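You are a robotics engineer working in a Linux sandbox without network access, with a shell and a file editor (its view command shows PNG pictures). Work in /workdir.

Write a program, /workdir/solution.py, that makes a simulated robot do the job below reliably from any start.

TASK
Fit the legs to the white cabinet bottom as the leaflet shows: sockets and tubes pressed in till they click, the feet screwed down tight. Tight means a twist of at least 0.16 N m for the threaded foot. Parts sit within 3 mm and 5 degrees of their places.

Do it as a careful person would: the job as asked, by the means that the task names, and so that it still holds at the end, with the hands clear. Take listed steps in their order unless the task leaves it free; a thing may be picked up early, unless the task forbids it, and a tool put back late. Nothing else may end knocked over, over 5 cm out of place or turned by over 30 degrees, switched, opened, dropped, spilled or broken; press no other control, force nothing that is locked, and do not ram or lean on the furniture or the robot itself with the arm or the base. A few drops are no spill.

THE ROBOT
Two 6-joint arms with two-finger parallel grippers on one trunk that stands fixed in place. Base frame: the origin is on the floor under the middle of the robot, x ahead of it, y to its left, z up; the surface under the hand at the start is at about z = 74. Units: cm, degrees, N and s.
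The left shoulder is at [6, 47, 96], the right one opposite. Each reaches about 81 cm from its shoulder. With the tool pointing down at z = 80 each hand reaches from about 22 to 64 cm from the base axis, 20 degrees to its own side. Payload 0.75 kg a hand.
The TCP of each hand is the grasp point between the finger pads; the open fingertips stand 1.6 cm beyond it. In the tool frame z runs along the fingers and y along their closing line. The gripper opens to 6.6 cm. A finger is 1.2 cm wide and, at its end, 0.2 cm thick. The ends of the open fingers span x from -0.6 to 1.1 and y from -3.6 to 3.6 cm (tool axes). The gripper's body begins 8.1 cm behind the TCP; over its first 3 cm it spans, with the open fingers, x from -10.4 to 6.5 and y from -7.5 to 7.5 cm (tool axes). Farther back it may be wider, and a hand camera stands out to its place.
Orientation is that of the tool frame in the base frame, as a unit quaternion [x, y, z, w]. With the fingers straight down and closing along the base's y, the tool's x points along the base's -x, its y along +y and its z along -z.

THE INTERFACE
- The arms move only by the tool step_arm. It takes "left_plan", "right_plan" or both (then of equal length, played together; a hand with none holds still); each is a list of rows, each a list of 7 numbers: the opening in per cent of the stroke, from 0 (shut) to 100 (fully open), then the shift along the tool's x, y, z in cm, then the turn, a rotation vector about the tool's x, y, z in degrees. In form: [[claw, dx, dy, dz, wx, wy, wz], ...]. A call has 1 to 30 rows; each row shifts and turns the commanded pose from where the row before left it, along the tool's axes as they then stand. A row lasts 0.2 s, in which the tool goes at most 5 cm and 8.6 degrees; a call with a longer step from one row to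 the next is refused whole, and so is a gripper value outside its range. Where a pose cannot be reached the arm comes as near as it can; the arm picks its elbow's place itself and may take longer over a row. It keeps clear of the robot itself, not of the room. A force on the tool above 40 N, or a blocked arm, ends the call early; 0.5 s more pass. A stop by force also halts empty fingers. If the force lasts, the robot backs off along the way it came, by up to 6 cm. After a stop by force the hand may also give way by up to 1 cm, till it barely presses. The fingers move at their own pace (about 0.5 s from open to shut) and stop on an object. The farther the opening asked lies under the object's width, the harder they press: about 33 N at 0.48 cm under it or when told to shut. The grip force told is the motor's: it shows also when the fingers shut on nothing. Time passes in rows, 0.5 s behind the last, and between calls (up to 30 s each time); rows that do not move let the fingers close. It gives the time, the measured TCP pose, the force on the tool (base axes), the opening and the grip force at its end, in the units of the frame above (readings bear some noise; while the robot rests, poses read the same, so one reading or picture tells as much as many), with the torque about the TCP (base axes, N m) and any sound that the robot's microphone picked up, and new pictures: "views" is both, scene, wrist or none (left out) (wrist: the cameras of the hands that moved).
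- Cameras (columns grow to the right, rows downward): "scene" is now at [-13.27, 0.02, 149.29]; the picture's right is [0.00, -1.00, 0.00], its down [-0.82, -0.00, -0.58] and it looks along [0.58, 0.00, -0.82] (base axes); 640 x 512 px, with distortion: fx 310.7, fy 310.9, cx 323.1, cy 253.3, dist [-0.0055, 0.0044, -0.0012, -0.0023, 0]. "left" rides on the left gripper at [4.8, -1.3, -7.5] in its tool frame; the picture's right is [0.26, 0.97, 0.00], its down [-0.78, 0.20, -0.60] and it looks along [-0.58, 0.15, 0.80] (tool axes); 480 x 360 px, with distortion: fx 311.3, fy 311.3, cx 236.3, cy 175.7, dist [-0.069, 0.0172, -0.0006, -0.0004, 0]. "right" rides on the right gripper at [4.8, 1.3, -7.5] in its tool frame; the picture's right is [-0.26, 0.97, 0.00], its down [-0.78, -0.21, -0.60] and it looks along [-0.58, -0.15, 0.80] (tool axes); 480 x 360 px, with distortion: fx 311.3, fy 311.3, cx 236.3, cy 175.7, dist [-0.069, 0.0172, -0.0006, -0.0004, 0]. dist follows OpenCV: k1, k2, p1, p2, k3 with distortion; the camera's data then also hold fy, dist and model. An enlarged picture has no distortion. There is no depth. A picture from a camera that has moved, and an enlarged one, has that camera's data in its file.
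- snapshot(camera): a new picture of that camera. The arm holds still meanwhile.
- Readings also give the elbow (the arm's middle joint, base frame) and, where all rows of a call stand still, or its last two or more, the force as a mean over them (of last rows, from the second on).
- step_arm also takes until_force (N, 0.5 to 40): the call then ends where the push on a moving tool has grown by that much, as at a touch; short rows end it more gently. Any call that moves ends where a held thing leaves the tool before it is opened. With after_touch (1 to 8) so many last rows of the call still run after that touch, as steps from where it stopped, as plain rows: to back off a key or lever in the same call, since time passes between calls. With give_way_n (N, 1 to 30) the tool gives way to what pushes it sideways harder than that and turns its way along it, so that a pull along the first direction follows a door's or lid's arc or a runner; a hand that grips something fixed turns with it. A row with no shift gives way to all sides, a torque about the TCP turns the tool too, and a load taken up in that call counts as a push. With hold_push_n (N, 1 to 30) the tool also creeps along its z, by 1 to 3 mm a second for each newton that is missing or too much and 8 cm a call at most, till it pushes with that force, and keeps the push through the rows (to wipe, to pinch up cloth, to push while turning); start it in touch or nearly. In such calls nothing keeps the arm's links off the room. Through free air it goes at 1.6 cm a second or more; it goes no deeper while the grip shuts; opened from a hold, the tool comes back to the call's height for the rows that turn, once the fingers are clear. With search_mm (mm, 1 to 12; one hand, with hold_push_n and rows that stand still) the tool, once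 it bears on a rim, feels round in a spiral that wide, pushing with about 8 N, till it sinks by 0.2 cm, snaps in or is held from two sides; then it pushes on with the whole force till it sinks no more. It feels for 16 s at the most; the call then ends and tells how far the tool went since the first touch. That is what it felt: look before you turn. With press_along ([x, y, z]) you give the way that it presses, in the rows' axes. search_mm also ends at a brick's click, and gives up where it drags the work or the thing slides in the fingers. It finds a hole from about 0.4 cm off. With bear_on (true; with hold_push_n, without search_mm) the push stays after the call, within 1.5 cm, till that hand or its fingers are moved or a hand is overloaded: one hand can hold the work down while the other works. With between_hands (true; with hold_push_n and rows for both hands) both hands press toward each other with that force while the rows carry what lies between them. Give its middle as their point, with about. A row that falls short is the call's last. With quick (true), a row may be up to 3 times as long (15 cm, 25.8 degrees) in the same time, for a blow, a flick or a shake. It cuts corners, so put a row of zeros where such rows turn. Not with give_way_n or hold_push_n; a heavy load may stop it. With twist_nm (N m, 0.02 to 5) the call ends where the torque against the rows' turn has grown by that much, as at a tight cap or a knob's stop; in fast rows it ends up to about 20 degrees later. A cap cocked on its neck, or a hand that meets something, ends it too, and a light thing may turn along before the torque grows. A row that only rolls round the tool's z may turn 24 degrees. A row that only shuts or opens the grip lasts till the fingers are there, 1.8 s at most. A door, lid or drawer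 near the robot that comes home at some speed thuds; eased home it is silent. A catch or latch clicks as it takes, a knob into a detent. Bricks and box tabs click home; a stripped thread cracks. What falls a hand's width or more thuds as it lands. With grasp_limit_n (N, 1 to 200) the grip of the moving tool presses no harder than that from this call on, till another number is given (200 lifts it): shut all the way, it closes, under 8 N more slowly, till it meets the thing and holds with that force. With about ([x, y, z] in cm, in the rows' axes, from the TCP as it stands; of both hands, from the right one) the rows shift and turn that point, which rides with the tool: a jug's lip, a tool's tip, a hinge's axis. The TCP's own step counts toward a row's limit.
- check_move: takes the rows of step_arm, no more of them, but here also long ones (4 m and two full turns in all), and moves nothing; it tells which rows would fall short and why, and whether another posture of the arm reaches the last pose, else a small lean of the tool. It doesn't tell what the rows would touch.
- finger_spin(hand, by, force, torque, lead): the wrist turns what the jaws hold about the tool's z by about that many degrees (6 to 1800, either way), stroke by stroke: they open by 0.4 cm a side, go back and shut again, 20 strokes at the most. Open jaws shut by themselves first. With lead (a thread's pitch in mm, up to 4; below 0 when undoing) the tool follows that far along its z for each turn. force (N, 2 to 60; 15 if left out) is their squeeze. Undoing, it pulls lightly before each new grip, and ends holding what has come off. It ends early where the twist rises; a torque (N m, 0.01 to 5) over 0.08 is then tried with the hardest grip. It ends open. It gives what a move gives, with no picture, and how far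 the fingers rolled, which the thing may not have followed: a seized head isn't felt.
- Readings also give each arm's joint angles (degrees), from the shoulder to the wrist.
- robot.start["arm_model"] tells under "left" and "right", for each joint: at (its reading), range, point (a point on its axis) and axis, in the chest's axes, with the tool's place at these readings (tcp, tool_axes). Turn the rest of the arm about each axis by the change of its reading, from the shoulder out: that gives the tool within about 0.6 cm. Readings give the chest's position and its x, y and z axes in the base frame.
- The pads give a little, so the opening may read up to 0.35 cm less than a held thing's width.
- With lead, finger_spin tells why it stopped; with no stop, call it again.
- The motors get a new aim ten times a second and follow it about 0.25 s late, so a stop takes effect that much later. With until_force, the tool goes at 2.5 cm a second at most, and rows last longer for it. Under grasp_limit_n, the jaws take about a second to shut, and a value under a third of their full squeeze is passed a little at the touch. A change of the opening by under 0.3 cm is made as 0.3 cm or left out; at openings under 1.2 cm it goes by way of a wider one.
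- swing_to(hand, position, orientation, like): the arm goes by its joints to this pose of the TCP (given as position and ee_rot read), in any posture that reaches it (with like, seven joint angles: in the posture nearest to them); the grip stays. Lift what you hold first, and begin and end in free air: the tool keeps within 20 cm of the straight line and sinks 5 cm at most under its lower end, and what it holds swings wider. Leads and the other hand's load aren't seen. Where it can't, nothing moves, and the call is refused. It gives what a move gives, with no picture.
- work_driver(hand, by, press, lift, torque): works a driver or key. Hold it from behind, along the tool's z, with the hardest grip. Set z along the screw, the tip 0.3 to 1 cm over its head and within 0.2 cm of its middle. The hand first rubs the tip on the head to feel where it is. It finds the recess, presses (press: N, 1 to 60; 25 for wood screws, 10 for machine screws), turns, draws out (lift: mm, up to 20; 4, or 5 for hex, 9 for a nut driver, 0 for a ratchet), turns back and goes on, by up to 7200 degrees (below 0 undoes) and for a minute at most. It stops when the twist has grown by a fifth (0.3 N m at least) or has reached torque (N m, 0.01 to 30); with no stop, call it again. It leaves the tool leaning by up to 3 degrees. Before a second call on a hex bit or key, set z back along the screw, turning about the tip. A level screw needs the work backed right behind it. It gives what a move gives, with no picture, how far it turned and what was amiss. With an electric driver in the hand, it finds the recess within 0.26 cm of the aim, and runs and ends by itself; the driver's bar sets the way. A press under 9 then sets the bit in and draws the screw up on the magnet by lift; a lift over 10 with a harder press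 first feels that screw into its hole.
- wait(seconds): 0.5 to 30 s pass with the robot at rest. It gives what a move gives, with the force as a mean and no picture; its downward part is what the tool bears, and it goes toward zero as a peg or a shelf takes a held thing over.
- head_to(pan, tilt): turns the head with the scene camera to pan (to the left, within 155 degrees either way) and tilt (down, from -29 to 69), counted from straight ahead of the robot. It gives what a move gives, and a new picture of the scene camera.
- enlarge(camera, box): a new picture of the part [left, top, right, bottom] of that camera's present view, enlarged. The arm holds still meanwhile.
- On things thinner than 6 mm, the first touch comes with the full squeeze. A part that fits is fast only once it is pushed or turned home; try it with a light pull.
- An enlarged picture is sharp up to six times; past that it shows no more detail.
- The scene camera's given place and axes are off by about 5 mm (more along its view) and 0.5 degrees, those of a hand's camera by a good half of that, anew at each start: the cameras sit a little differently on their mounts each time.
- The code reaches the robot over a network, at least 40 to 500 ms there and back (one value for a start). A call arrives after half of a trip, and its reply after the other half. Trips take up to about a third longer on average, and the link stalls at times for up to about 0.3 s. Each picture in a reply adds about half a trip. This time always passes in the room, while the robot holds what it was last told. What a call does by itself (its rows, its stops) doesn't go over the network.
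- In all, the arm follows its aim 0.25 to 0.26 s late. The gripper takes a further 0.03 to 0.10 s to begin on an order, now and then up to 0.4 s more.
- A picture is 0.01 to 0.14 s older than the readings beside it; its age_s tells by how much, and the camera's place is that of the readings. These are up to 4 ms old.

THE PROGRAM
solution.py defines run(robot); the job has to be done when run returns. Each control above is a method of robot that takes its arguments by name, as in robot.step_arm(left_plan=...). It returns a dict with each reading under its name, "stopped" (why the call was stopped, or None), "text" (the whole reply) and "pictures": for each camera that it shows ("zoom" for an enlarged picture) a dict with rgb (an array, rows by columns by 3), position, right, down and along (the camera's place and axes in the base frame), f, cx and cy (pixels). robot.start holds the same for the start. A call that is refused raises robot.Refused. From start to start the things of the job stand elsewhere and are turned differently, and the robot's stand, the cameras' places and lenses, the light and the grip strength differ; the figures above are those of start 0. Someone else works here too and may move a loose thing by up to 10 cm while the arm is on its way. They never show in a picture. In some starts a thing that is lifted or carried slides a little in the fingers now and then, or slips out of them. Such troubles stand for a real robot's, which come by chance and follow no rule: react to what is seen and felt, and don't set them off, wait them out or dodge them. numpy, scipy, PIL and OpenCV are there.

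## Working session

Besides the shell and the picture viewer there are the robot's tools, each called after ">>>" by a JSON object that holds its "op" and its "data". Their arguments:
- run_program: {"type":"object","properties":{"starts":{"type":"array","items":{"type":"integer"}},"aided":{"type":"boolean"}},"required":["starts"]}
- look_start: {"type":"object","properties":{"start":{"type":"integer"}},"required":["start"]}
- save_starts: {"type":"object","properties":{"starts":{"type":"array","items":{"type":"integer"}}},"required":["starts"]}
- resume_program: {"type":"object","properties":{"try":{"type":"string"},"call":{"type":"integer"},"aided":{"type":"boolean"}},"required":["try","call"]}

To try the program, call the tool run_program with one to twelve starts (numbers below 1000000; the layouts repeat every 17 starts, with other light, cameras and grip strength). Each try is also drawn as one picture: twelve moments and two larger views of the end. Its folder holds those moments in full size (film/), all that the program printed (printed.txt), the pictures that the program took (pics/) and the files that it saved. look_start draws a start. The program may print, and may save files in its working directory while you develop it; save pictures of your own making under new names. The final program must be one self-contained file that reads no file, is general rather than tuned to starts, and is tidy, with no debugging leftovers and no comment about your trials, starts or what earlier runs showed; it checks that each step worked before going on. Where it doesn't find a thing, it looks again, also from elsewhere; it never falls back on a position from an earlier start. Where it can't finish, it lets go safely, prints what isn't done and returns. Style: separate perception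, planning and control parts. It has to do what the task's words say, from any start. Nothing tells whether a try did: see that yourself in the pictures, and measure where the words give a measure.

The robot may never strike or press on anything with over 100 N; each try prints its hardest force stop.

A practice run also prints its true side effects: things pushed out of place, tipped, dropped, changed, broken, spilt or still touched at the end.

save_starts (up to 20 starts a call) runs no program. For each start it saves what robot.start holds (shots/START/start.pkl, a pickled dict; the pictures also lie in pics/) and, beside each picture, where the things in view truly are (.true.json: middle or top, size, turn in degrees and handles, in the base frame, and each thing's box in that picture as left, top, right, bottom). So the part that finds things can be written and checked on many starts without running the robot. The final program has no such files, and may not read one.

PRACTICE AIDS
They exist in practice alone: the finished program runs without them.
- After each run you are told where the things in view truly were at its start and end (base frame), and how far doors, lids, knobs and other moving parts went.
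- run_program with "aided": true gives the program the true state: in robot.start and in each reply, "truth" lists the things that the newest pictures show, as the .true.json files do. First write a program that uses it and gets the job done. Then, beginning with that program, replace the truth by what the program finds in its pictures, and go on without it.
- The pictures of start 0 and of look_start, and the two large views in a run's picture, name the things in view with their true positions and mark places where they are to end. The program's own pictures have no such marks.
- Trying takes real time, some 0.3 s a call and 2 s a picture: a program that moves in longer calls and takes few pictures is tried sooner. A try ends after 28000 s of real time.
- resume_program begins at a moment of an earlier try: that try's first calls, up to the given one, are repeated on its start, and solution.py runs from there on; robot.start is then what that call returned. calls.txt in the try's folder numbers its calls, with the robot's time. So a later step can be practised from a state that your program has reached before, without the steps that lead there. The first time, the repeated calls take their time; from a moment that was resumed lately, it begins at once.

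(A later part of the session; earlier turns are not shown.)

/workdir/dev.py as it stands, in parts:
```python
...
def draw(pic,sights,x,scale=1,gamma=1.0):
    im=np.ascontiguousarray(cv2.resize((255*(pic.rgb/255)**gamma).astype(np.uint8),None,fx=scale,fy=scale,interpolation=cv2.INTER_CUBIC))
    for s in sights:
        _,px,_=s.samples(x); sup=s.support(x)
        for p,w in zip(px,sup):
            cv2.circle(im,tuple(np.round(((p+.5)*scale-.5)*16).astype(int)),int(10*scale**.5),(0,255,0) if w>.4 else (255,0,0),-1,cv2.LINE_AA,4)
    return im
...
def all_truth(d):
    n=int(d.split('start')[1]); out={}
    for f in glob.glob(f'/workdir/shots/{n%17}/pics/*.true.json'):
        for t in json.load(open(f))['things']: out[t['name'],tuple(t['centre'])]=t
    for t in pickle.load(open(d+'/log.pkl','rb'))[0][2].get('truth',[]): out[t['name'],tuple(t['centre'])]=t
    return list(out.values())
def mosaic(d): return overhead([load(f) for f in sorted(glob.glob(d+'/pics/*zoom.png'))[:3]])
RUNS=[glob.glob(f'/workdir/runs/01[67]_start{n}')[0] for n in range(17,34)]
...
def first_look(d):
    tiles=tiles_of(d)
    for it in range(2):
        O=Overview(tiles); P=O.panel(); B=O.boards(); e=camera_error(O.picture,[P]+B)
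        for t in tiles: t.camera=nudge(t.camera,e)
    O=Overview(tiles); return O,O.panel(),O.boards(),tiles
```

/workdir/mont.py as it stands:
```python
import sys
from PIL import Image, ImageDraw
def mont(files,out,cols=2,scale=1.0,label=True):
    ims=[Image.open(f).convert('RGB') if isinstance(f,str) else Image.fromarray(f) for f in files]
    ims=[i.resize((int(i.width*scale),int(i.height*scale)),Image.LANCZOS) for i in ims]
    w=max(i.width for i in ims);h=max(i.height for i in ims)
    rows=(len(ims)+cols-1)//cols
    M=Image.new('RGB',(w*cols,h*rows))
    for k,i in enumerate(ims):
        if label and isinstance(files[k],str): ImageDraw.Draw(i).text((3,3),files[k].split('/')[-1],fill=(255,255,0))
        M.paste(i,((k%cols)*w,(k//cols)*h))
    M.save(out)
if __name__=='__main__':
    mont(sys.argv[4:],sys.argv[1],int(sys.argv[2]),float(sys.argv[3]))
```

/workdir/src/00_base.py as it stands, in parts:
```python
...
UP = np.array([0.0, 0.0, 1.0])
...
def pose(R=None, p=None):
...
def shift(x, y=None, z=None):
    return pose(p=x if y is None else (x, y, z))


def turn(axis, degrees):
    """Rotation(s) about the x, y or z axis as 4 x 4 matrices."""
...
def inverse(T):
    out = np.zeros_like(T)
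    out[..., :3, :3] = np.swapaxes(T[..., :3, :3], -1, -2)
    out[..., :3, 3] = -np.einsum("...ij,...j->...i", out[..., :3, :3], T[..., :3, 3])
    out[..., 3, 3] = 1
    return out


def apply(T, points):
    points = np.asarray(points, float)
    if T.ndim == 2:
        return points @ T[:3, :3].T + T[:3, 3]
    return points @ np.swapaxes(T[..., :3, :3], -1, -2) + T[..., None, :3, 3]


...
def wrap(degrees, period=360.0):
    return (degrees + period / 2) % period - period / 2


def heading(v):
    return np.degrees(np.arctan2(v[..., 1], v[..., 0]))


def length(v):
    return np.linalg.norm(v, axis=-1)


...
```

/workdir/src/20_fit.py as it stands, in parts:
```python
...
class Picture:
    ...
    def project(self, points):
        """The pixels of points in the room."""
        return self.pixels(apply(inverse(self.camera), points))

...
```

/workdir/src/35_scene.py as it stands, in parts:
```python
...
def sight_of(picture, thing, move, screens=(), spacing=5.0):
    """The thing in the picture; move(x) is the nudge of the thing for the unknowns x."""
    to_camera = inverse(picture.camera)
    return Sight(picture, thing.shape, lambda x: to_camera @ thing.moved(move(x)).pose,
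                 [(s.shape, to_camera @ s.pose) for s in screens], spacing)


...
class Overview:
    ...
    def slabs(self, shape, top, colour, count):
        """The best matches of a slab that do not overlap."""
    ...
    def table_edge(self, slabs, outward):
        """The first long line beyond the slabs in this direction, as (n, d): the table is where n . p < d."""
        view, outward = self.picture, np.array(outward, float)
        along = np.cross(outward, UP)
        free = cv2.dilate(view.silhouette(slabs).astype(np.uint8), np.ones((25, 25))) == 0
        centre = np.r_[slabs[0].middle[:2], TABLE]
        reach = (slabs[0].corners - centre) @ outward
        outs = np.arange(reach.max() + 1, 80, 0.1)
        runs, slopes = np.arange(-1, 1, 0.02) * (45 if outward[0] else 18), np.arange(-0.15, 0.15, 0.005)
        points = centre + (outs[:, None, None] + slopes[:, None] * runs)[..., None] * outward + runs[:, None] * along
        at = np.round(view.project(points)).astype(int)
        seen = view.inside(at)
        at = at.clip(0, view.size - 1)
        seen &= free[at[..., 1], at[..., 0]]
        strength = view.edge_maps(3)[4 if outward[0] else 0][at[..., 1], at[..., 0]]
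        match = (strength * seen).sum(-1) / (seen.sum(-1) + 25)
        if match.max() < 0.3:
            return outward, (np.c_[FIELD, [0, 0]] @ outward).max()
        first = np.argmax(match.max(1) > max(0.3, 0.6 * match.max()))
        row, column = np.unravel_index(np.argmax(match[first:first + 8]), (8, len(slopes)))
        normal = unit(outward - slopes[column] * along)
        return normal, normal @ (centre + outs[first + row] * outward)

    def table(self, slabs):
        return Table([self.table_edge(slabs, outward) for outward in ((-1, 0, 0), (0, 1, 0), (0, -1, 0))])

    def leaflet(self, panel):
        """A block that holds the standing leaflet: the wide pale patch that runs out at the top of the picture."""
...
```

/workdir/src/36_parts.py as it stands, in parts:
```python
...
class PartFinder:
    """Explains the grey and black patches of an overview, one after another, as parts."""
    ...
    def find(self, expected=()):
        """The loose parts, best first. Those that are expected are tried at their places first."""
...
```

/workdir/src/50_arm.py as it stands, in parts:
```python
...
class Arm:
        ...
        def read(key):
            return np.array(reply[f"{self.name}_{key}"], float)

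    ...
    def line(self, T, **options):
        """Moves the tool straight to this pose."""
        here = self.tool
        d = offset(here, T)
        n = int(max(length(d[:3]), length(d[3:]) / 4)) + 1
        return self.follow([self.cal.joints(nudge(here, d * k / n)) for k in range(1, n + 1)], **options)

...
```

>>> {"op": "run_program", "data": {"starts": [43,44,45,46,47,48,49,50], "aided": true}}

```text
start 43: the program ran to its end; ended at 8 s after 6 calls; force stops 0; side effects: none; picture: runs/019_start43/film.png
truly, at the start (base frame, cm): drilled cabinet bottom middle [46.0, -10.0, 74.9], turned -90.0 degrees; leg socket middle [34.9, 34.9, 76.0], turned 178.0 degrees; leg socket middle [45.5, 15.9, 77.4], turned -90.0 degrees; leg socket middle [46.0, 35.0, 75.8], turned 79.0 degrees; leg socket middle [33.8, 11.6, 77.4], turned -44.0 degrees; leg tube middle [54.5, 25.5, 78.9], turned -90.0 degrees; leg tube middle [54.5, -36.5, 78.9], turned -90.0 degrees; leg tube middle [56.1, 8.1, 75.8], turned -17.0 degrees; leg tube middle [51.4, -54.0, 75.8], turned -2.0 degrees; threaded foot middle [53.3, -27.6, 75.8], turned -168.0 degrees; threaded foot middle [34.1, -54.1, 75.8], turned -103.0 degrees; threaded foot middle [40.3, -53.2, 75.8], turned -166.0 degrees; threaded foot middle [38.1, -28.4, 75.8], turned 72.0 degrees; foot board middle [46.0, -41.0, 75.3], turned -90.0 degrees; socket board middle [46.0, 21.0, 75.3], turned -90.0 degrees
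truly, at the end (base frame, cm): drilled cabinet bottom middle [46.0, -10.0, 74.9], turned -90.0 degrees; leg socket middle [34.9, 34.9, 76.0], turned 178.0 degrees; leg socket middle [45.5, 15.9, 77.4], turned -90.0 degrees; leg socket middle [46.0, 35.0, 75.8], turned 79.0 degrees; leg socket middle [33.8, 11.6, 77.4], turned -44.0 degrees; leg tube middle [54.5, 25.5, 78.9], turned -90.0 degrees; leg tube middle [54.5, -36.5, 78.9], turned -90.0 degrees; leg tube middle [56.1, 8.1, 75.8], turned -17.0 degrees; leg tube middle [51.4, -54.0, 75.8], turned -2.0 degrees; threaded foot middle [53.3, -27.6, 75.8], turned -168.0 degrees; threaded foot middle [34.1, -54.1, 75.8], turned -103.0 degrees; threaded foot middle [40.3, -53.2, 75.8], turned -166.0 degrees; threaded foot middle [38.1, -28.4, 75.8], turned 72.0 degrees; foot board middle [46.0, -41.0, 75.3], turned -90.0 degrees
119.28062086320912 526.8353308459486 192.29922792001446 334.58949942948936 177.86283938684363
real 12.034558296203613

start 44: the program ran to its end; ended at 9 s after 6 calls; force stops 0; side effects: none; picture: runs/019_start44/film.png
truly, at the start (base frame, cm): drilled cabinet bottom middle [51.3, 5.6, 74.9], turned 15.0 degrees; leg socket middle [59.2, 49.4, 75.8], turned -173.0 degrees; leg socket middle [49.7, 31.1, 77.4], turned -88.0 degrees; leg socket middle [37.8, 44.2, 77.4], turned 53.0 degrees; leg socket middle [41.2, 30.8, 77.4], turned -88.0 degrees; leg tube middle [50.8, 48.6, 75.8], turned -82.0 degrees; leg tube middle [61.8, -15.0, 75.9], turned 82.0 degrees; leg tube middle [61.9, 24.4, 75.8], turned -76.0 degrees; leg tube middle [44.3, -13.0, 75.8], turned 10.0 degrees; threaded foot middle [44.1, -39.9, 75.5], turned -179.0 degrees; threaded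 foot middle [50.4, -40.1, 75.8], turned 102.0 degrees; threaded foot middle [36.7, -38.4, 75.8], turned 180.0 degrees; threaded foot middle [42.8, -32.2, 76.6], turned -93.0 degrees; foot board middle [52.1, -27.6, 75.3], turned -93.0 degrees; socket board middle [50.0, 36.2, 75.3], turned -88.0 degrees
truly, at the end (base frame, cm): drilled cabinet bottom middle [51.3, 5.6, 74.9], turned 15.0 degrees; leg socket middle [59.2, 49.4, 75.8], turned -173.0 degrees; leg socket middle [49.7, 31.1, 77.4], turned -88.0 degrees; leg socket middle [37.8, 44.2, 77.4], turned 53.0 degrees; leg socket middle [41.2, 30.8, 77.4], turned -88.0 degrees; leg tube middle [50.8, 48.6, 75.8], turned -82.0 degrees; leg tube middle [61.8, -15.0, 75.9], turned 82.0 degrees; leg tube middle [61.9, 24.4, 75.8], turned -76.0 degrees; leg tube middle [44.3, -13.0, 75.8], turned 10.0 degrees; threaded foot middle [44.1, -39.9, 75.5], turned -179.0 degrees; threaded foot middle [50.4, -40.1, 75.8], turned 102.0 degrees; threaded foot middle [36.7, -38.4, 75.8], turned 180.0 degrees; threaded foot middle [42.8, -32.2, 76.6], turned -93.0 degrees; socket board middle [50.0, 36.2, 75.3], turned -88.0 degrees
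62.04669992570649 583.6785106301704 176.21165391644666 358.35521441786483 227.6794506267727
real 12.786652326583862

start 45: the program ran to its end; ended at 10 s after 6 calls; force stops 0; side effects: none; picture: runs/019_start45/film.png
truly, at the start (base frame, cm): drilled cabinet bottom middle [46.0, 0.0, 74.9], turned -90.0 degrees; leg socket middle [43.9, 37.2, 77.4], turned -88.0 degrees; leg socket middle [44.1, 17.5, 75.8], turned 90.0 degrees; leg socket middle [50.5, 46.1, 75.8], turned 3.0 degrees; leg socket middle [31.6, 19.1, 75.8], turned -11.0 degrees; leg tube middle [52.9, 36.9, 78.9], turned -88.0 degrees; leg tube middle [48.2, -43.9, 75.8], turned 178.0 degrees; leg tube middle [53.1, 27.9, 78.9], turned -88.0 degrees; leg tube middle [58.5, -43.4, 75.8], turned 170.0 degrees; threaded foot middle [52.3, -18.3, 75.8], turned -40.0 degrees; threaded foot middle [45.5, -36.1, 76.6], turned -90.0 degrees; threaded foot middle [41.6, -18.1, 75.8], turned 16.0 degrees; threaded foot middle [35.6, -43.8, 75.5], turned -149.0 degrees; foot board middle [46.0, -31.0, 75.3], turned -90.0 degrees; socket board middle [44.5, 32.1, 75.3], turned -88.0 degrees; leaflet middle [76.6, -0.3, 87.3], turned -98.0 degrees
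truly, at the end (base frame, cm): drilled cabinet bottom middle [46.0, 0.0, 74.9], turned -90.0 degrees; leg socket middle [43.9, 37.2, 77.4], turned -88.0 degrees; leg socket middle [44.1, 17.5, 75.8], turned 90.0 degrees; leg socket middle [50.5, 46.1, 75.8], turned 3.0 degrees; leg socket middle [31.6, 19.1, 75.8], turned -11.0 degrees; leg tube middle [52.9, 36.9, 78.9], turned -88.0 degrees; leg tube middle [48.2, -43.9, 75.8], turned 178.0 degrees; leg tube middle [53.1, 27.9, 78.9], turned -88.0 degrees; leg tube middle [58.5, -43.4, 75.8], turned 170.0 degrees; threaded foot middle [52.3, -18.3, 75.8], turned -40.0 degrees; threaded foot middle [45.5, -36.1, 76.6], turned -90.0 degrees; threaded foot middle [41.6, -18.1, 75.8], turned 16.0 degrees; threaded foot middle [35.6, -43.8, 75.5], turned -149.0 degrees; socket board middle [44.5, 32.1, 75.3], turned -88.0 degrees; foot board middle [46.0, -31.0, 75.3], turned -90.0 degrees
109.04134413744202 536.557010906408 189.6487075888867 338.8997533860415 186.56380724644347
real 14.005789518356323

start 46: the program ran to its end; ended at 6 s after 6 calls; force stops 0; side effects: none; picture: runs/019_start46/film.png
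truly, at the start (base frame, cm): drilled cabinet bottom middle [50.0, -10.1, 74.9], turned -91.0 degrees; leg socket middle [61.2, 34.4, 76.6], turned -78.0 degrees; leg socket middle [60.8, 8.0, 75.8], turned 180.0 degrees; leg socket middle [49.7, 35.0, 75.8], turned -169.0 degrees; leg socket middle [35.6, 25.4, 75.8], turned 89.0 degrees; leg tube middle [50.9, 7.9, 75.8], turned -6.0 degrees; leg tube middle [57.9, -55.3, 75.8], turned -177.0 degrees; leg tube middle [59.5, 16.5, 78.9], turned -90.0 degrees; leg tube middle [64.4, -52.9, 75.8], turned -155.0 degrees; threaded foot middle [50.5, -35.9, 76.6], turned -90.0 degrees; threaded foot middle [67.0, -44.8, 75.8], turned -97.0 degrees; threaded foot middle [44.1, -54.6, 75.5], turned -97.0 degrees; threaded foot middle [51.9, -28.0, 75.8], turned -106.0 degrees; foot board middle [51.0, -41.0, 75.3], turned -90.0 degrees
truly, at the end (base frame, cm): drilled cabinet bottom middle [50.0, -10.1, 74.9], turned -91.0 degrees; leg socket middle [61.2, 34.4, 76.6], turned -78.0 degrees; leg socket middle [60.8, 8.0, 75.8], turned 180.0 degrees; leg socket middle [49.7, 35.0, 75.8], turned -169.0 degrees; leg socket middle [35.6, 25.4, 75.8], turned 89.0 degrees; leg tube middle [50.9, 7.9, 75.8], turned -6.0 degrees; leg tube middle [57.9, -55.3, 75.8], turned -177.0 degrees; leg tube middle [59.5, 16.5, 78.9], turned -90.0 degrees; leg tube middle [64.4, -52.9, 75.8], turned -155.0 degrees; threaded foot middle [50.5, -35.9, 76.6], turned -90.0 degrees; threaded foot middle [67.0, -44.8, 75.8], turned -97.0 degrees; threaded foot middle [44.1, -54.6, 75.5], turned -97.0 degrees; threaded foot middle [51.9, -28.0, 75.8], turned -106.0 degrees; foot board middle [51.0, -41.0, 75.3], turned -90.0 degrees
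130.45831691923624 515.0634715252207 196.1524367406427 330.4295352681976 167.8463731594436
real 8.806528806686401

start 47: the program ran to its end; ended at 9 s after 6 calls; force stops 0; side effects: none; picture: runs/019_start47/film.png
truly, at the start (base frame, cm): drilled cabinet bottom middle [45.4, 11.1, 74.9], turned -91.0 degrees; leg socket middle [37.5, 56.3, 75.8], turned -145.0 degrees; leg socket middle [49.4, 28.0, 77.0], turned 131.0 degrees; leg socket middle [33.6, 28.5, 76.0], turned -163.0 degrees; leg socket middle [36.9, 37.2, 77.4], turned -91.0 degrees; leg tube middle [54.5, 46.5, 78.9], turned -91.0 degrees; leg tube middle [52.6, -15.6, 78.9], turned -86.0 degrees; leg tube middle [59.4, 30.1, 75.8], turned -146.0 degrees; leg tube middle [53.3, -24.5, 78.9], turned -86.0 degrees; threaded foot middle [40.5, -34.3, 75.5], turned 147.0 degrees; threaded foot middle [44.4, -25.8, 76.6], turned -86.0 degrees; threaded foot middle [35.1, -16.3, 76.6], turned -86.0 degrees; threaded foot middle [46.2, -8.6, 75.8], turned 164.0 degrees; foot board middle [44.5, -20.7, 75.3], turned -86.0 degrees
truly, at the end (base frame, cm): drilled cabinet bottom middle [45.4, 11.1, 74.9], turned -91.0 degrees; leg socket middle [37.5, 56.3, 75.8], turned -145.0 degrees; leg socket middle [49.4, 28.0, 77.0], turned 131.0 degrees; leg socket middle [33.6, 28.5, 76.0], turned -163.0 degrees; leg socket middle [36.9, 37.2, 77.4], turned -91.0 degrees; leg tube middle [54.5, 46.5, 78.9], turned -91.0 degrees; leg tube middle [52.6, -15.6, 78.9], turned -86.0 degrees; leg tube middle [59.4, 30.1, 75.8], turned -146.0 degrees; leg tube middle [53.3, -24.5, 78.9], turned -86.0 degrees; threaded foot middle [40.5, -34.3, 75.5], turned 147.0 degrees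; threaded foot middle [44.4, -25.8, 76.6], turned -86.0 degrees; threaded foot middle [35.1, -16.3, 76.6], turned -86.0 degrees; threaded foot middle [46.2, -8.6, 75.8], turned 164.0 degrees; socket board middle [45.9, 42.1, 75.3], turned -91.0 degrees
72.072497023909 573.8501724400385 179.02592337647962 354.23266598188343 219.00842825675477
real 13.301233768463135

start 48: the program ran to its end; ended at 8 s after 6 calls; force stops 0; side effects: none; picture: runs/019_start48/film.png
truly, at the start (base frame, cm): drilled cabinet bottom middle [46.0, -5.0, 74.9], turned -90.0 degrees; leg socket middle [45.5, 31.1, 77.4], turned -90.0 degrees; leg socket middle [55.5, 12.3, 75.8], turned 162.0 degrees; leg socket middle [30.7, 37.0, 75.8], turned -103.0 degrees; leg socket middle [30.7, 13.4, 75.8], turned -75.0 degrees; leg tube middle [55.5, 38.9, 75.8], turned -14.0 degrees; leg tube middle [36.5, -23.5, 75.8], turned 174.0 degrees; leg tube middle [45.3, 12.8, 75.8], turned 176.0 degrees; leg tube middle [54.5, -40.5, 78.9], turned -90.0 degrees; threaded foot middle [47.3, -23.3, 75.8], turned -156.0 degrees; threaded foot middle [35.2, -49.1, 75.5], turned -90.0 degrees; threaded foot middle [46.7, -48.5, 75.5], turned -56.0 degrees; threaded foot middle [58.1, -48.7, 75.8], turned -134.0 degrees; foot board middle [46.0, -36.0, 75.3], turned -90.0 degrees; socket board middle [46.0, 26.0, 75.3], turned -90.0 degrees; leaflet middle [74.8, -2.8, 87.3], turned -96.0 degrees
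truly, at the end (base frame, cm): drilled cabinet bottom middle [46.0, -5.0, 74.9], turned -90.0 degrees; leg socket middle [45.5, 31.1, 77.4], turned -90.0 degrees; leg socket middle [55.5, 12.3, 75.8], turned 162.0 degrees; leg socket middle [30.7, 37.0, 75.8], turned -103.0 degrees; leg socket middle [30.7, 13.4, 75.8], turned -75.0 degrees; leg tube middle [55.5, 38.9, 75.8], turned -14.0 degrees; leg tube middle [36.5, -23.5, 75.8], turned 174.0 degrees; leg tube middle [45.3, 12.8, 75.8], turned 176.0 degrees; leg tube middle [54.5, -40.5, 78.9], turned -90.0 degrees; threaded foot middle [47.3, -23.3, 75.8], turned -156.0 degrees; threaded foot middle [35.2, -49.1, 75.5], turned -90.0 degrees; threaded foot middle [46.7, -48.5, 75.5], turned -56.0 degrees; threaded foot middle [58.1, -48.7, 75.8], turned -134.0 degrees; foot board middle [46.0, -36.0, 75.3], turned -90.0 degrees
112.10922927738471 534.3044966831296 190.85972094452217 338.2490687870442 184.23668480315257
real 11.842274188995361

start 49: the program ran to its end; ended at 5 s after 6 calls; force stops 0; side effects: none; picture: runs/019_start49/film.png
truly, at the start (base frame, cm): drilled cabinet bottom middle [51.0, -10.0, 74.9], turned -90.0 degrees; leg socket middle [49.0, 35.0, 75.8], turned -157.0 degrees; leg socket middle [50.5, 15.9, 77.4], turned -90.0 degrees; leg socket middle [36.7, 33.8, 75.8], turned 29.0 degrees; leg socket middle [43.9, 6.0, 76.3], turned 1.0 degrees; leg tube middle [60.9, 33.9, 75.8], turned -6.0 degrees; leg tube middle [64.0, -28.7, 75.8], turned 81.0 degrees; leg tube middle [57.5, 8.0, 75.8], turned -68.0 degrees; leg tube middle [59.5, -45.5, 78.9], turned -90.0 degrees; threaded foot middle [56.6, -54.2, 75.5], turned 2.0 degrees; threaded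 foot middle [50.5, -46.1, 76.6], turned -90.0 degrees; threaded foot middle [51.4, -29.0, 75.8], turned -143.0 degrees; threaded foot middle [35.7, -48.4, 75.8], turned -106.0 degrees; foot board middle [51.0, -41.0, 75.3], turned -90.0 degrees; socket board middle [51.0, 21.0, 75.3], turned -90.0 degrees
truly, at the end (base frame, cm): drilled cabinet bottom middle [51.0, -10.0, 74.9], turned -90.0 degrees; leg socket middle [49.0, 35.0, 75.8], turned -157.0 degrees; leg socket middle [50.5, 15.9, 77.4], turned -90.0 degrees; leg socket middle [36.7, 33.8, 75.8], turned 29.0 degrees; leg socket middle [43.9, 6.0, 76.3], turned 1.0 degrees; leg tube middle [60.9, 33.9, 75.8], turned -6.0 degrees; leg tube middle [64.0, -28.7, 75.8], turned 81.0 degrees; leg tube middle [57.5, 8.0, 75.8], turned -68.0 degrees; leg tube middle [59.5, -45.5, 78.9], turned -90.0 degrees; threaded foot middle [56.6, -54.2, 75.5], turned 2.0 degrees; threaded foot middle [50.5, -46.1, 76.6], turned -90.0 degrees; threaded foot middle [51.4, -29.0, 75.8], turned -143.0 degrees; threaded foot middle [35.7, -48.4, 75.8], turned -106.0 degrees; foot board middle [51.0, -41.0, 75.3], turned -90.0 degrees
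93.76987466540811 551.1176671573165 185.66391229932145 345.37912481502053 199.64401564462383
real 7.832609176635742

start 50: the program ran to its end; ended at 10 s after 6 calls; force stops 0; side effects: none; picture: runs/019_start50/film.png
truly, at the start (base frame, cm): drilled cabinet bottom middle [50.5, 5.3, 74.9], turned 177.0 degrees; leg socket middle [57.6, 48.2, 76.0], turned -166.0 degrees; leg socket middle [47.5, 27.6, 77.4], turned -76.0 degrees; leg socket middle [31.5, 43.4, 75.8], turned -88.0 degrees; leg socket middle [61.3, 22.5, 75.8], turned -149.0 degrees; leg tube middle [54.0, 39.0, 78.9], turned -76.0 degrees; leg tube middle [44.5, -11.8, 75.8], turned 78.0 degrees; leg tube middle [42.2, 44.7, 75.8], turned -4.0 degrees; leg tube middle [57.0, -29.0, 78.9], turned -91.0 degrees; threaded foot middle [48.4, -37.0, 75.5], turned 20.0 degrees; threaded foot middle [57.6, -19.6, 76.6], turned -152.0 degrees; threaded foot middle [39.7, -19.0, 76.6], turned -91.0 degrees; threaded foot middle [40.9, -37.2, 75.8], turned 136.0 degrees; foot board middle [48.6, -24.3, 75.3], turned -91.0 degrees; socket board middle [46.8, 32.6, 75.3], turned -76.0 degrees
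truly, at the end (base frame, cm): drilled cabinet bottom middle [50.5, 5.3, 74.9], turned 177.0 degrees; leg socket middle [57.6, 48.2, 76.0], turned -166.0 degrees; leg socket middle [47.5, 27.6, 77.4], turned -76.0 degrees; leg socket middle [31.5, 43.4, 75.8], turned -88.0 degrees; leg socket middle [61.3, 22.5, 75.8], turned -149.0 degrees; leg tube middle [54.0, 39.0, 78.9], turned -76.0 degrees; leg tube middle [44.5, -11.8, 75.8], turned 78.0 degrees; leg tube middle [42.2, 44.7, 75.8], turned -4.0 degrees; leg tube middle [57.0, -29.0, 78.9], turned -91.0 degrees; threaded foot middle [48.4, -37.0, 75.5], turned 20.0 degrees; threaded foot middle [57.6, -19.6, 76.6], turned -152.0 degrees; threaded foot middle [39.7, -19.0, 76.6], turned -91.0 degrees; threaded foot middle [40.9, -37.2, 75.8], turned 136.0 degrees; socket board middle [46.8, 32.6, 75.3], turned -76.0 degrees
115.40789391366823 531.6748097157966 191.86152406758399 337.1879737984316 181.6580621635595
real 13.821483373641968
```

```bash
cd /workdir && sed -i "s#^RUNS=.*#RUNS=[glob.glob(f'/workdir/runs/01[6789]_start{n}')[0] for n in range(17,51)]#; s#sorted(glob.glob(d+'/pics/\*zoom.png'))\[:3\]#sorted(glob.glob(d+'/pics/*zoom.png'))[:4]#g" dev.py && cat > t.py <<'EOF'
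from dev import *
ims=[]
for d in [RUNS[int(a)] for a in sys.argv[1:]]:
    tr=all_truth(d); O,P,B,tiles=first_look(d); V=O.picture
    k=[k for k in tr if 'drilled' in k['name']][0]; fix=shift(*k['centre'][:2],75.8)@turn('z',heading(P.pose[:3,0])-wrap(heading(P.pose[:3,0])-k['yaw'],180))@inverse(P.pose)
    t0=time.time(); tab=O.table([P]+B); lf=O.leaflet(P)
    F=PartFinder(O,[P]+B,lf,tab); parts=F.find(); sc=F.scores
    print(d[-2:],len(B),np.round([e[1] for e in tab.edges],1),len(parts),round(time.time()-t0,1),'min',round(min(sc.values()),2))
    for t in parts:
        m=apply(fix,t.middle); k=min((k for k in tr if k['size'][0]<10),key=lambda k:length(m-k['centre']))
        e=m-k['centre']; bad=length(e)>.55 or abs(t.tilt-k['tilt'])>8 or not k['name'].endswith(t.kind.name)
        if bad: print('   ',t.kind.name,round(sc[t],2),m,e,round(t.tilt),k['tilt'],k['name'],'BAD' if bad else '')
    im=draw(V,[sight_of(V,t,lambda x:x,spacing=3) for t in parts],np.zeros(6),1,.7)
    for l in lf: cv2.polylines(im,[cv2.convexHull(V.project(l.corners).astype(np.int32))],True,(0,0,255),2)
    for n,dd in tab.edges:
        a=np.cross(n,UP); cv2.line(im,*V.project(np.array([n*dd+s*a*90+74*UP for s in(-1,1)])).astype(int).tolist(),(0,0,255),1)
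    cv2.imwrite(f'v/s{d[-2:]}.png',im[...,::-1])
EOF
python3 t.py $(seq 0 16) > o1.txt & python3 t.py $(seq 17 33) >o2.txt; wait; cat o1.txt o2.txt
```

```text
17 2 [-30.4  60.9  61.7] 12 12.2 min 1.01
18 2 [-25.1  56.   66.2] 12 11.5 min 0.82
19 2 [-29.9  29.3  51.1] 7 6.2 min 1.07
20 2 [-25.1  66.3  55.8] 11 15.5 min 1.0
21 2 [-24.7  56.2  66. ] 12 10.8 min 0.84
22 2 [-34.7  60.8  61.6] 12 12.8 min 0.79
23 2 [-34.8  56.4  65.7] 12 15.9 min 0.84
    tube 1.06 [ 65.64 -41.07  78.75] [ 1.14 -0.57 -0.15] 85 0 leg tube BAD
24 2 [-24.8  51.3  70. ] 12 12.8 min 0.78
25 2 [-15.   61.2  61.2] 12 10.9 min 0.98
26 2 [-15.   51.4  70. ] 12 13.8 min 0.9
27 2 [-30.4  66.3  55.5] 12 13.9 min 0.8
28 2 [-15.   60.6  61.5] 12 12.4 min 0.97
29 2 [-30.5  50.8  70. ] 12 12.6 min 0.73
30 2 [-24.8  70.   51. ] 12 13.0 min 1.0
    socket 1.48 [50.11 28.3  76.19] [ 0.71  0.3  -0.81] 6 6 leg socket BAD
31 2 [-24.8  55.7  66.4] 12 11.9 min 0.82
32 2 [-29.8  50.7  70. ] 12 11.0 min 1.05
    foot 1.05 [ 35.14 -48.17  75.94] [-0.56  0.23  0.14] 37 52 threaded foot BAD
33 2 [-15.   66.2  55.9] 12 11.4 min 0.87
    foot 0.87 [ 40.36 -37.01  75.97] [-0.54  0.19  0.17] 57 52 threaded foot BAD
34 2 [-30.2  60.2  62. ] 12 11.9 min 1.02
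35 2 [-25.   55.6  66.6] 12 13.4 min 0.8
36 2 [-31.   29.2  51.2] 7 10.2 min 1.01
37 2 [-24.4  22.6  12.7] 3 5.8 min 1.27
38 2 [-25.5  56.   66.4] 12 12.7 min 0.84
    tube 1.24 [50.38 41.92 75.94] [-12.52  -1.78   0.04] 88 92 leg tube BAD
    foot 1.01 [ 32.91 -23.13  75.94] [-0.29  0.27  0.14] 38 52 threaded foot BAD
39 2 [-35.7  60.8  61.7] 12 13.0 min 0.79
40 2 [-34.9  56.4  65.8] 13 21.4 min 0.71
    tube 0.71 [73.01 51.02 76.  ] [14.41  9.12 -0.3 ] 86 95 leg socket BAD
41 2 [-23.9  51.2  70. ] 12 13.8 min 0.76
42 2 [-25.4  22.4  15.6] 1 2.8 min 1.18
43 2 [-24.6  51.5  70. ] 12 13.1 min 0.9
44 2 [-31.   66.1  56. ] 12 13.1 min 0.78
45 2 [-25.1  61.5  60.6] 12 13.3 min 0.96
46 2 [-29.6  50.9  70. ] 12 12.7 min 0.65
47 2 [-24.7  70.   50.9] 12 13.2 min 0.99
    socket 1.46 [50.12 28.31 76.2 ] [ 0.72  0.31 -0.8 ] 6 6 leg socket BAD
48 2 [-24.5  56.7  65.4] 12 13.3 min 0.78
49 2 [-30.1  50.8  70. ] 12 13.8 min 0.96
    foot 1.05 [ 35.16 -48.17  75.94] [-0.54  0.23  0.14] 38 52 threaded foot BAD
50 2 [-25.4  66.   56.1] 12 13.7 min 0.8
    foot 0.8 [ 40.31 -37.04  75.95] [-0.59  0.16  0.15] 56 52 threaded foot BAD
```

```bash
cd /workdir && python3 - <<'EOF'
s=open('src/35_scene.py').read()
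s=s.replace('''        reach = (slabs[0].corners - centre) @ outward
        outs = np.arange(reach.max() + 1, 80, 0.1)
        runs, slopes = np.arange(-1, 1, 0.02) * (45 if outward[0] else 18), np.arange(-0.15, 0.15, 0.005)
''','''        begin, run = (((slabs[0].corners - centre) @ outward).max() + 1, 45) if outward[0] else (50, 22)
        outs, runs, slopes = np.arange(begin, 80, 0.1), np.arange(-1, 1, 0.02) * run, np.arange(-0.15, 0.15, 0.005)
''')
open('src/35_scene.py','w').write(s)
EOF
python3 t.py 2 19 20 25 | cat; python3 - <<'EOF'
import cv2,numpy as np
a=[cv2.imread(f'/workdir/v/s{n}.png') for n in (20,46,40)]
cv2.imwrite('/workdir/v/a.png',np.vstack([i[30:500] for i in a]))
EOF
```

```text
19 2 [-29.9  70.   51.1] 12 9.5 min 1.07
36 2 [-31.   70.   51.2] 12 13.3 min 1.01
37 2 [-24.4  66.1  56.1] 13 13.1 min 0.73
    tube 0.73 [63.12 62.15 75.97] [ 4.52 13.85  0.17] 87 92 leg tube BAD
42 2 [-25.4  61.1  61.1] 12 14.1 min 0.79
```

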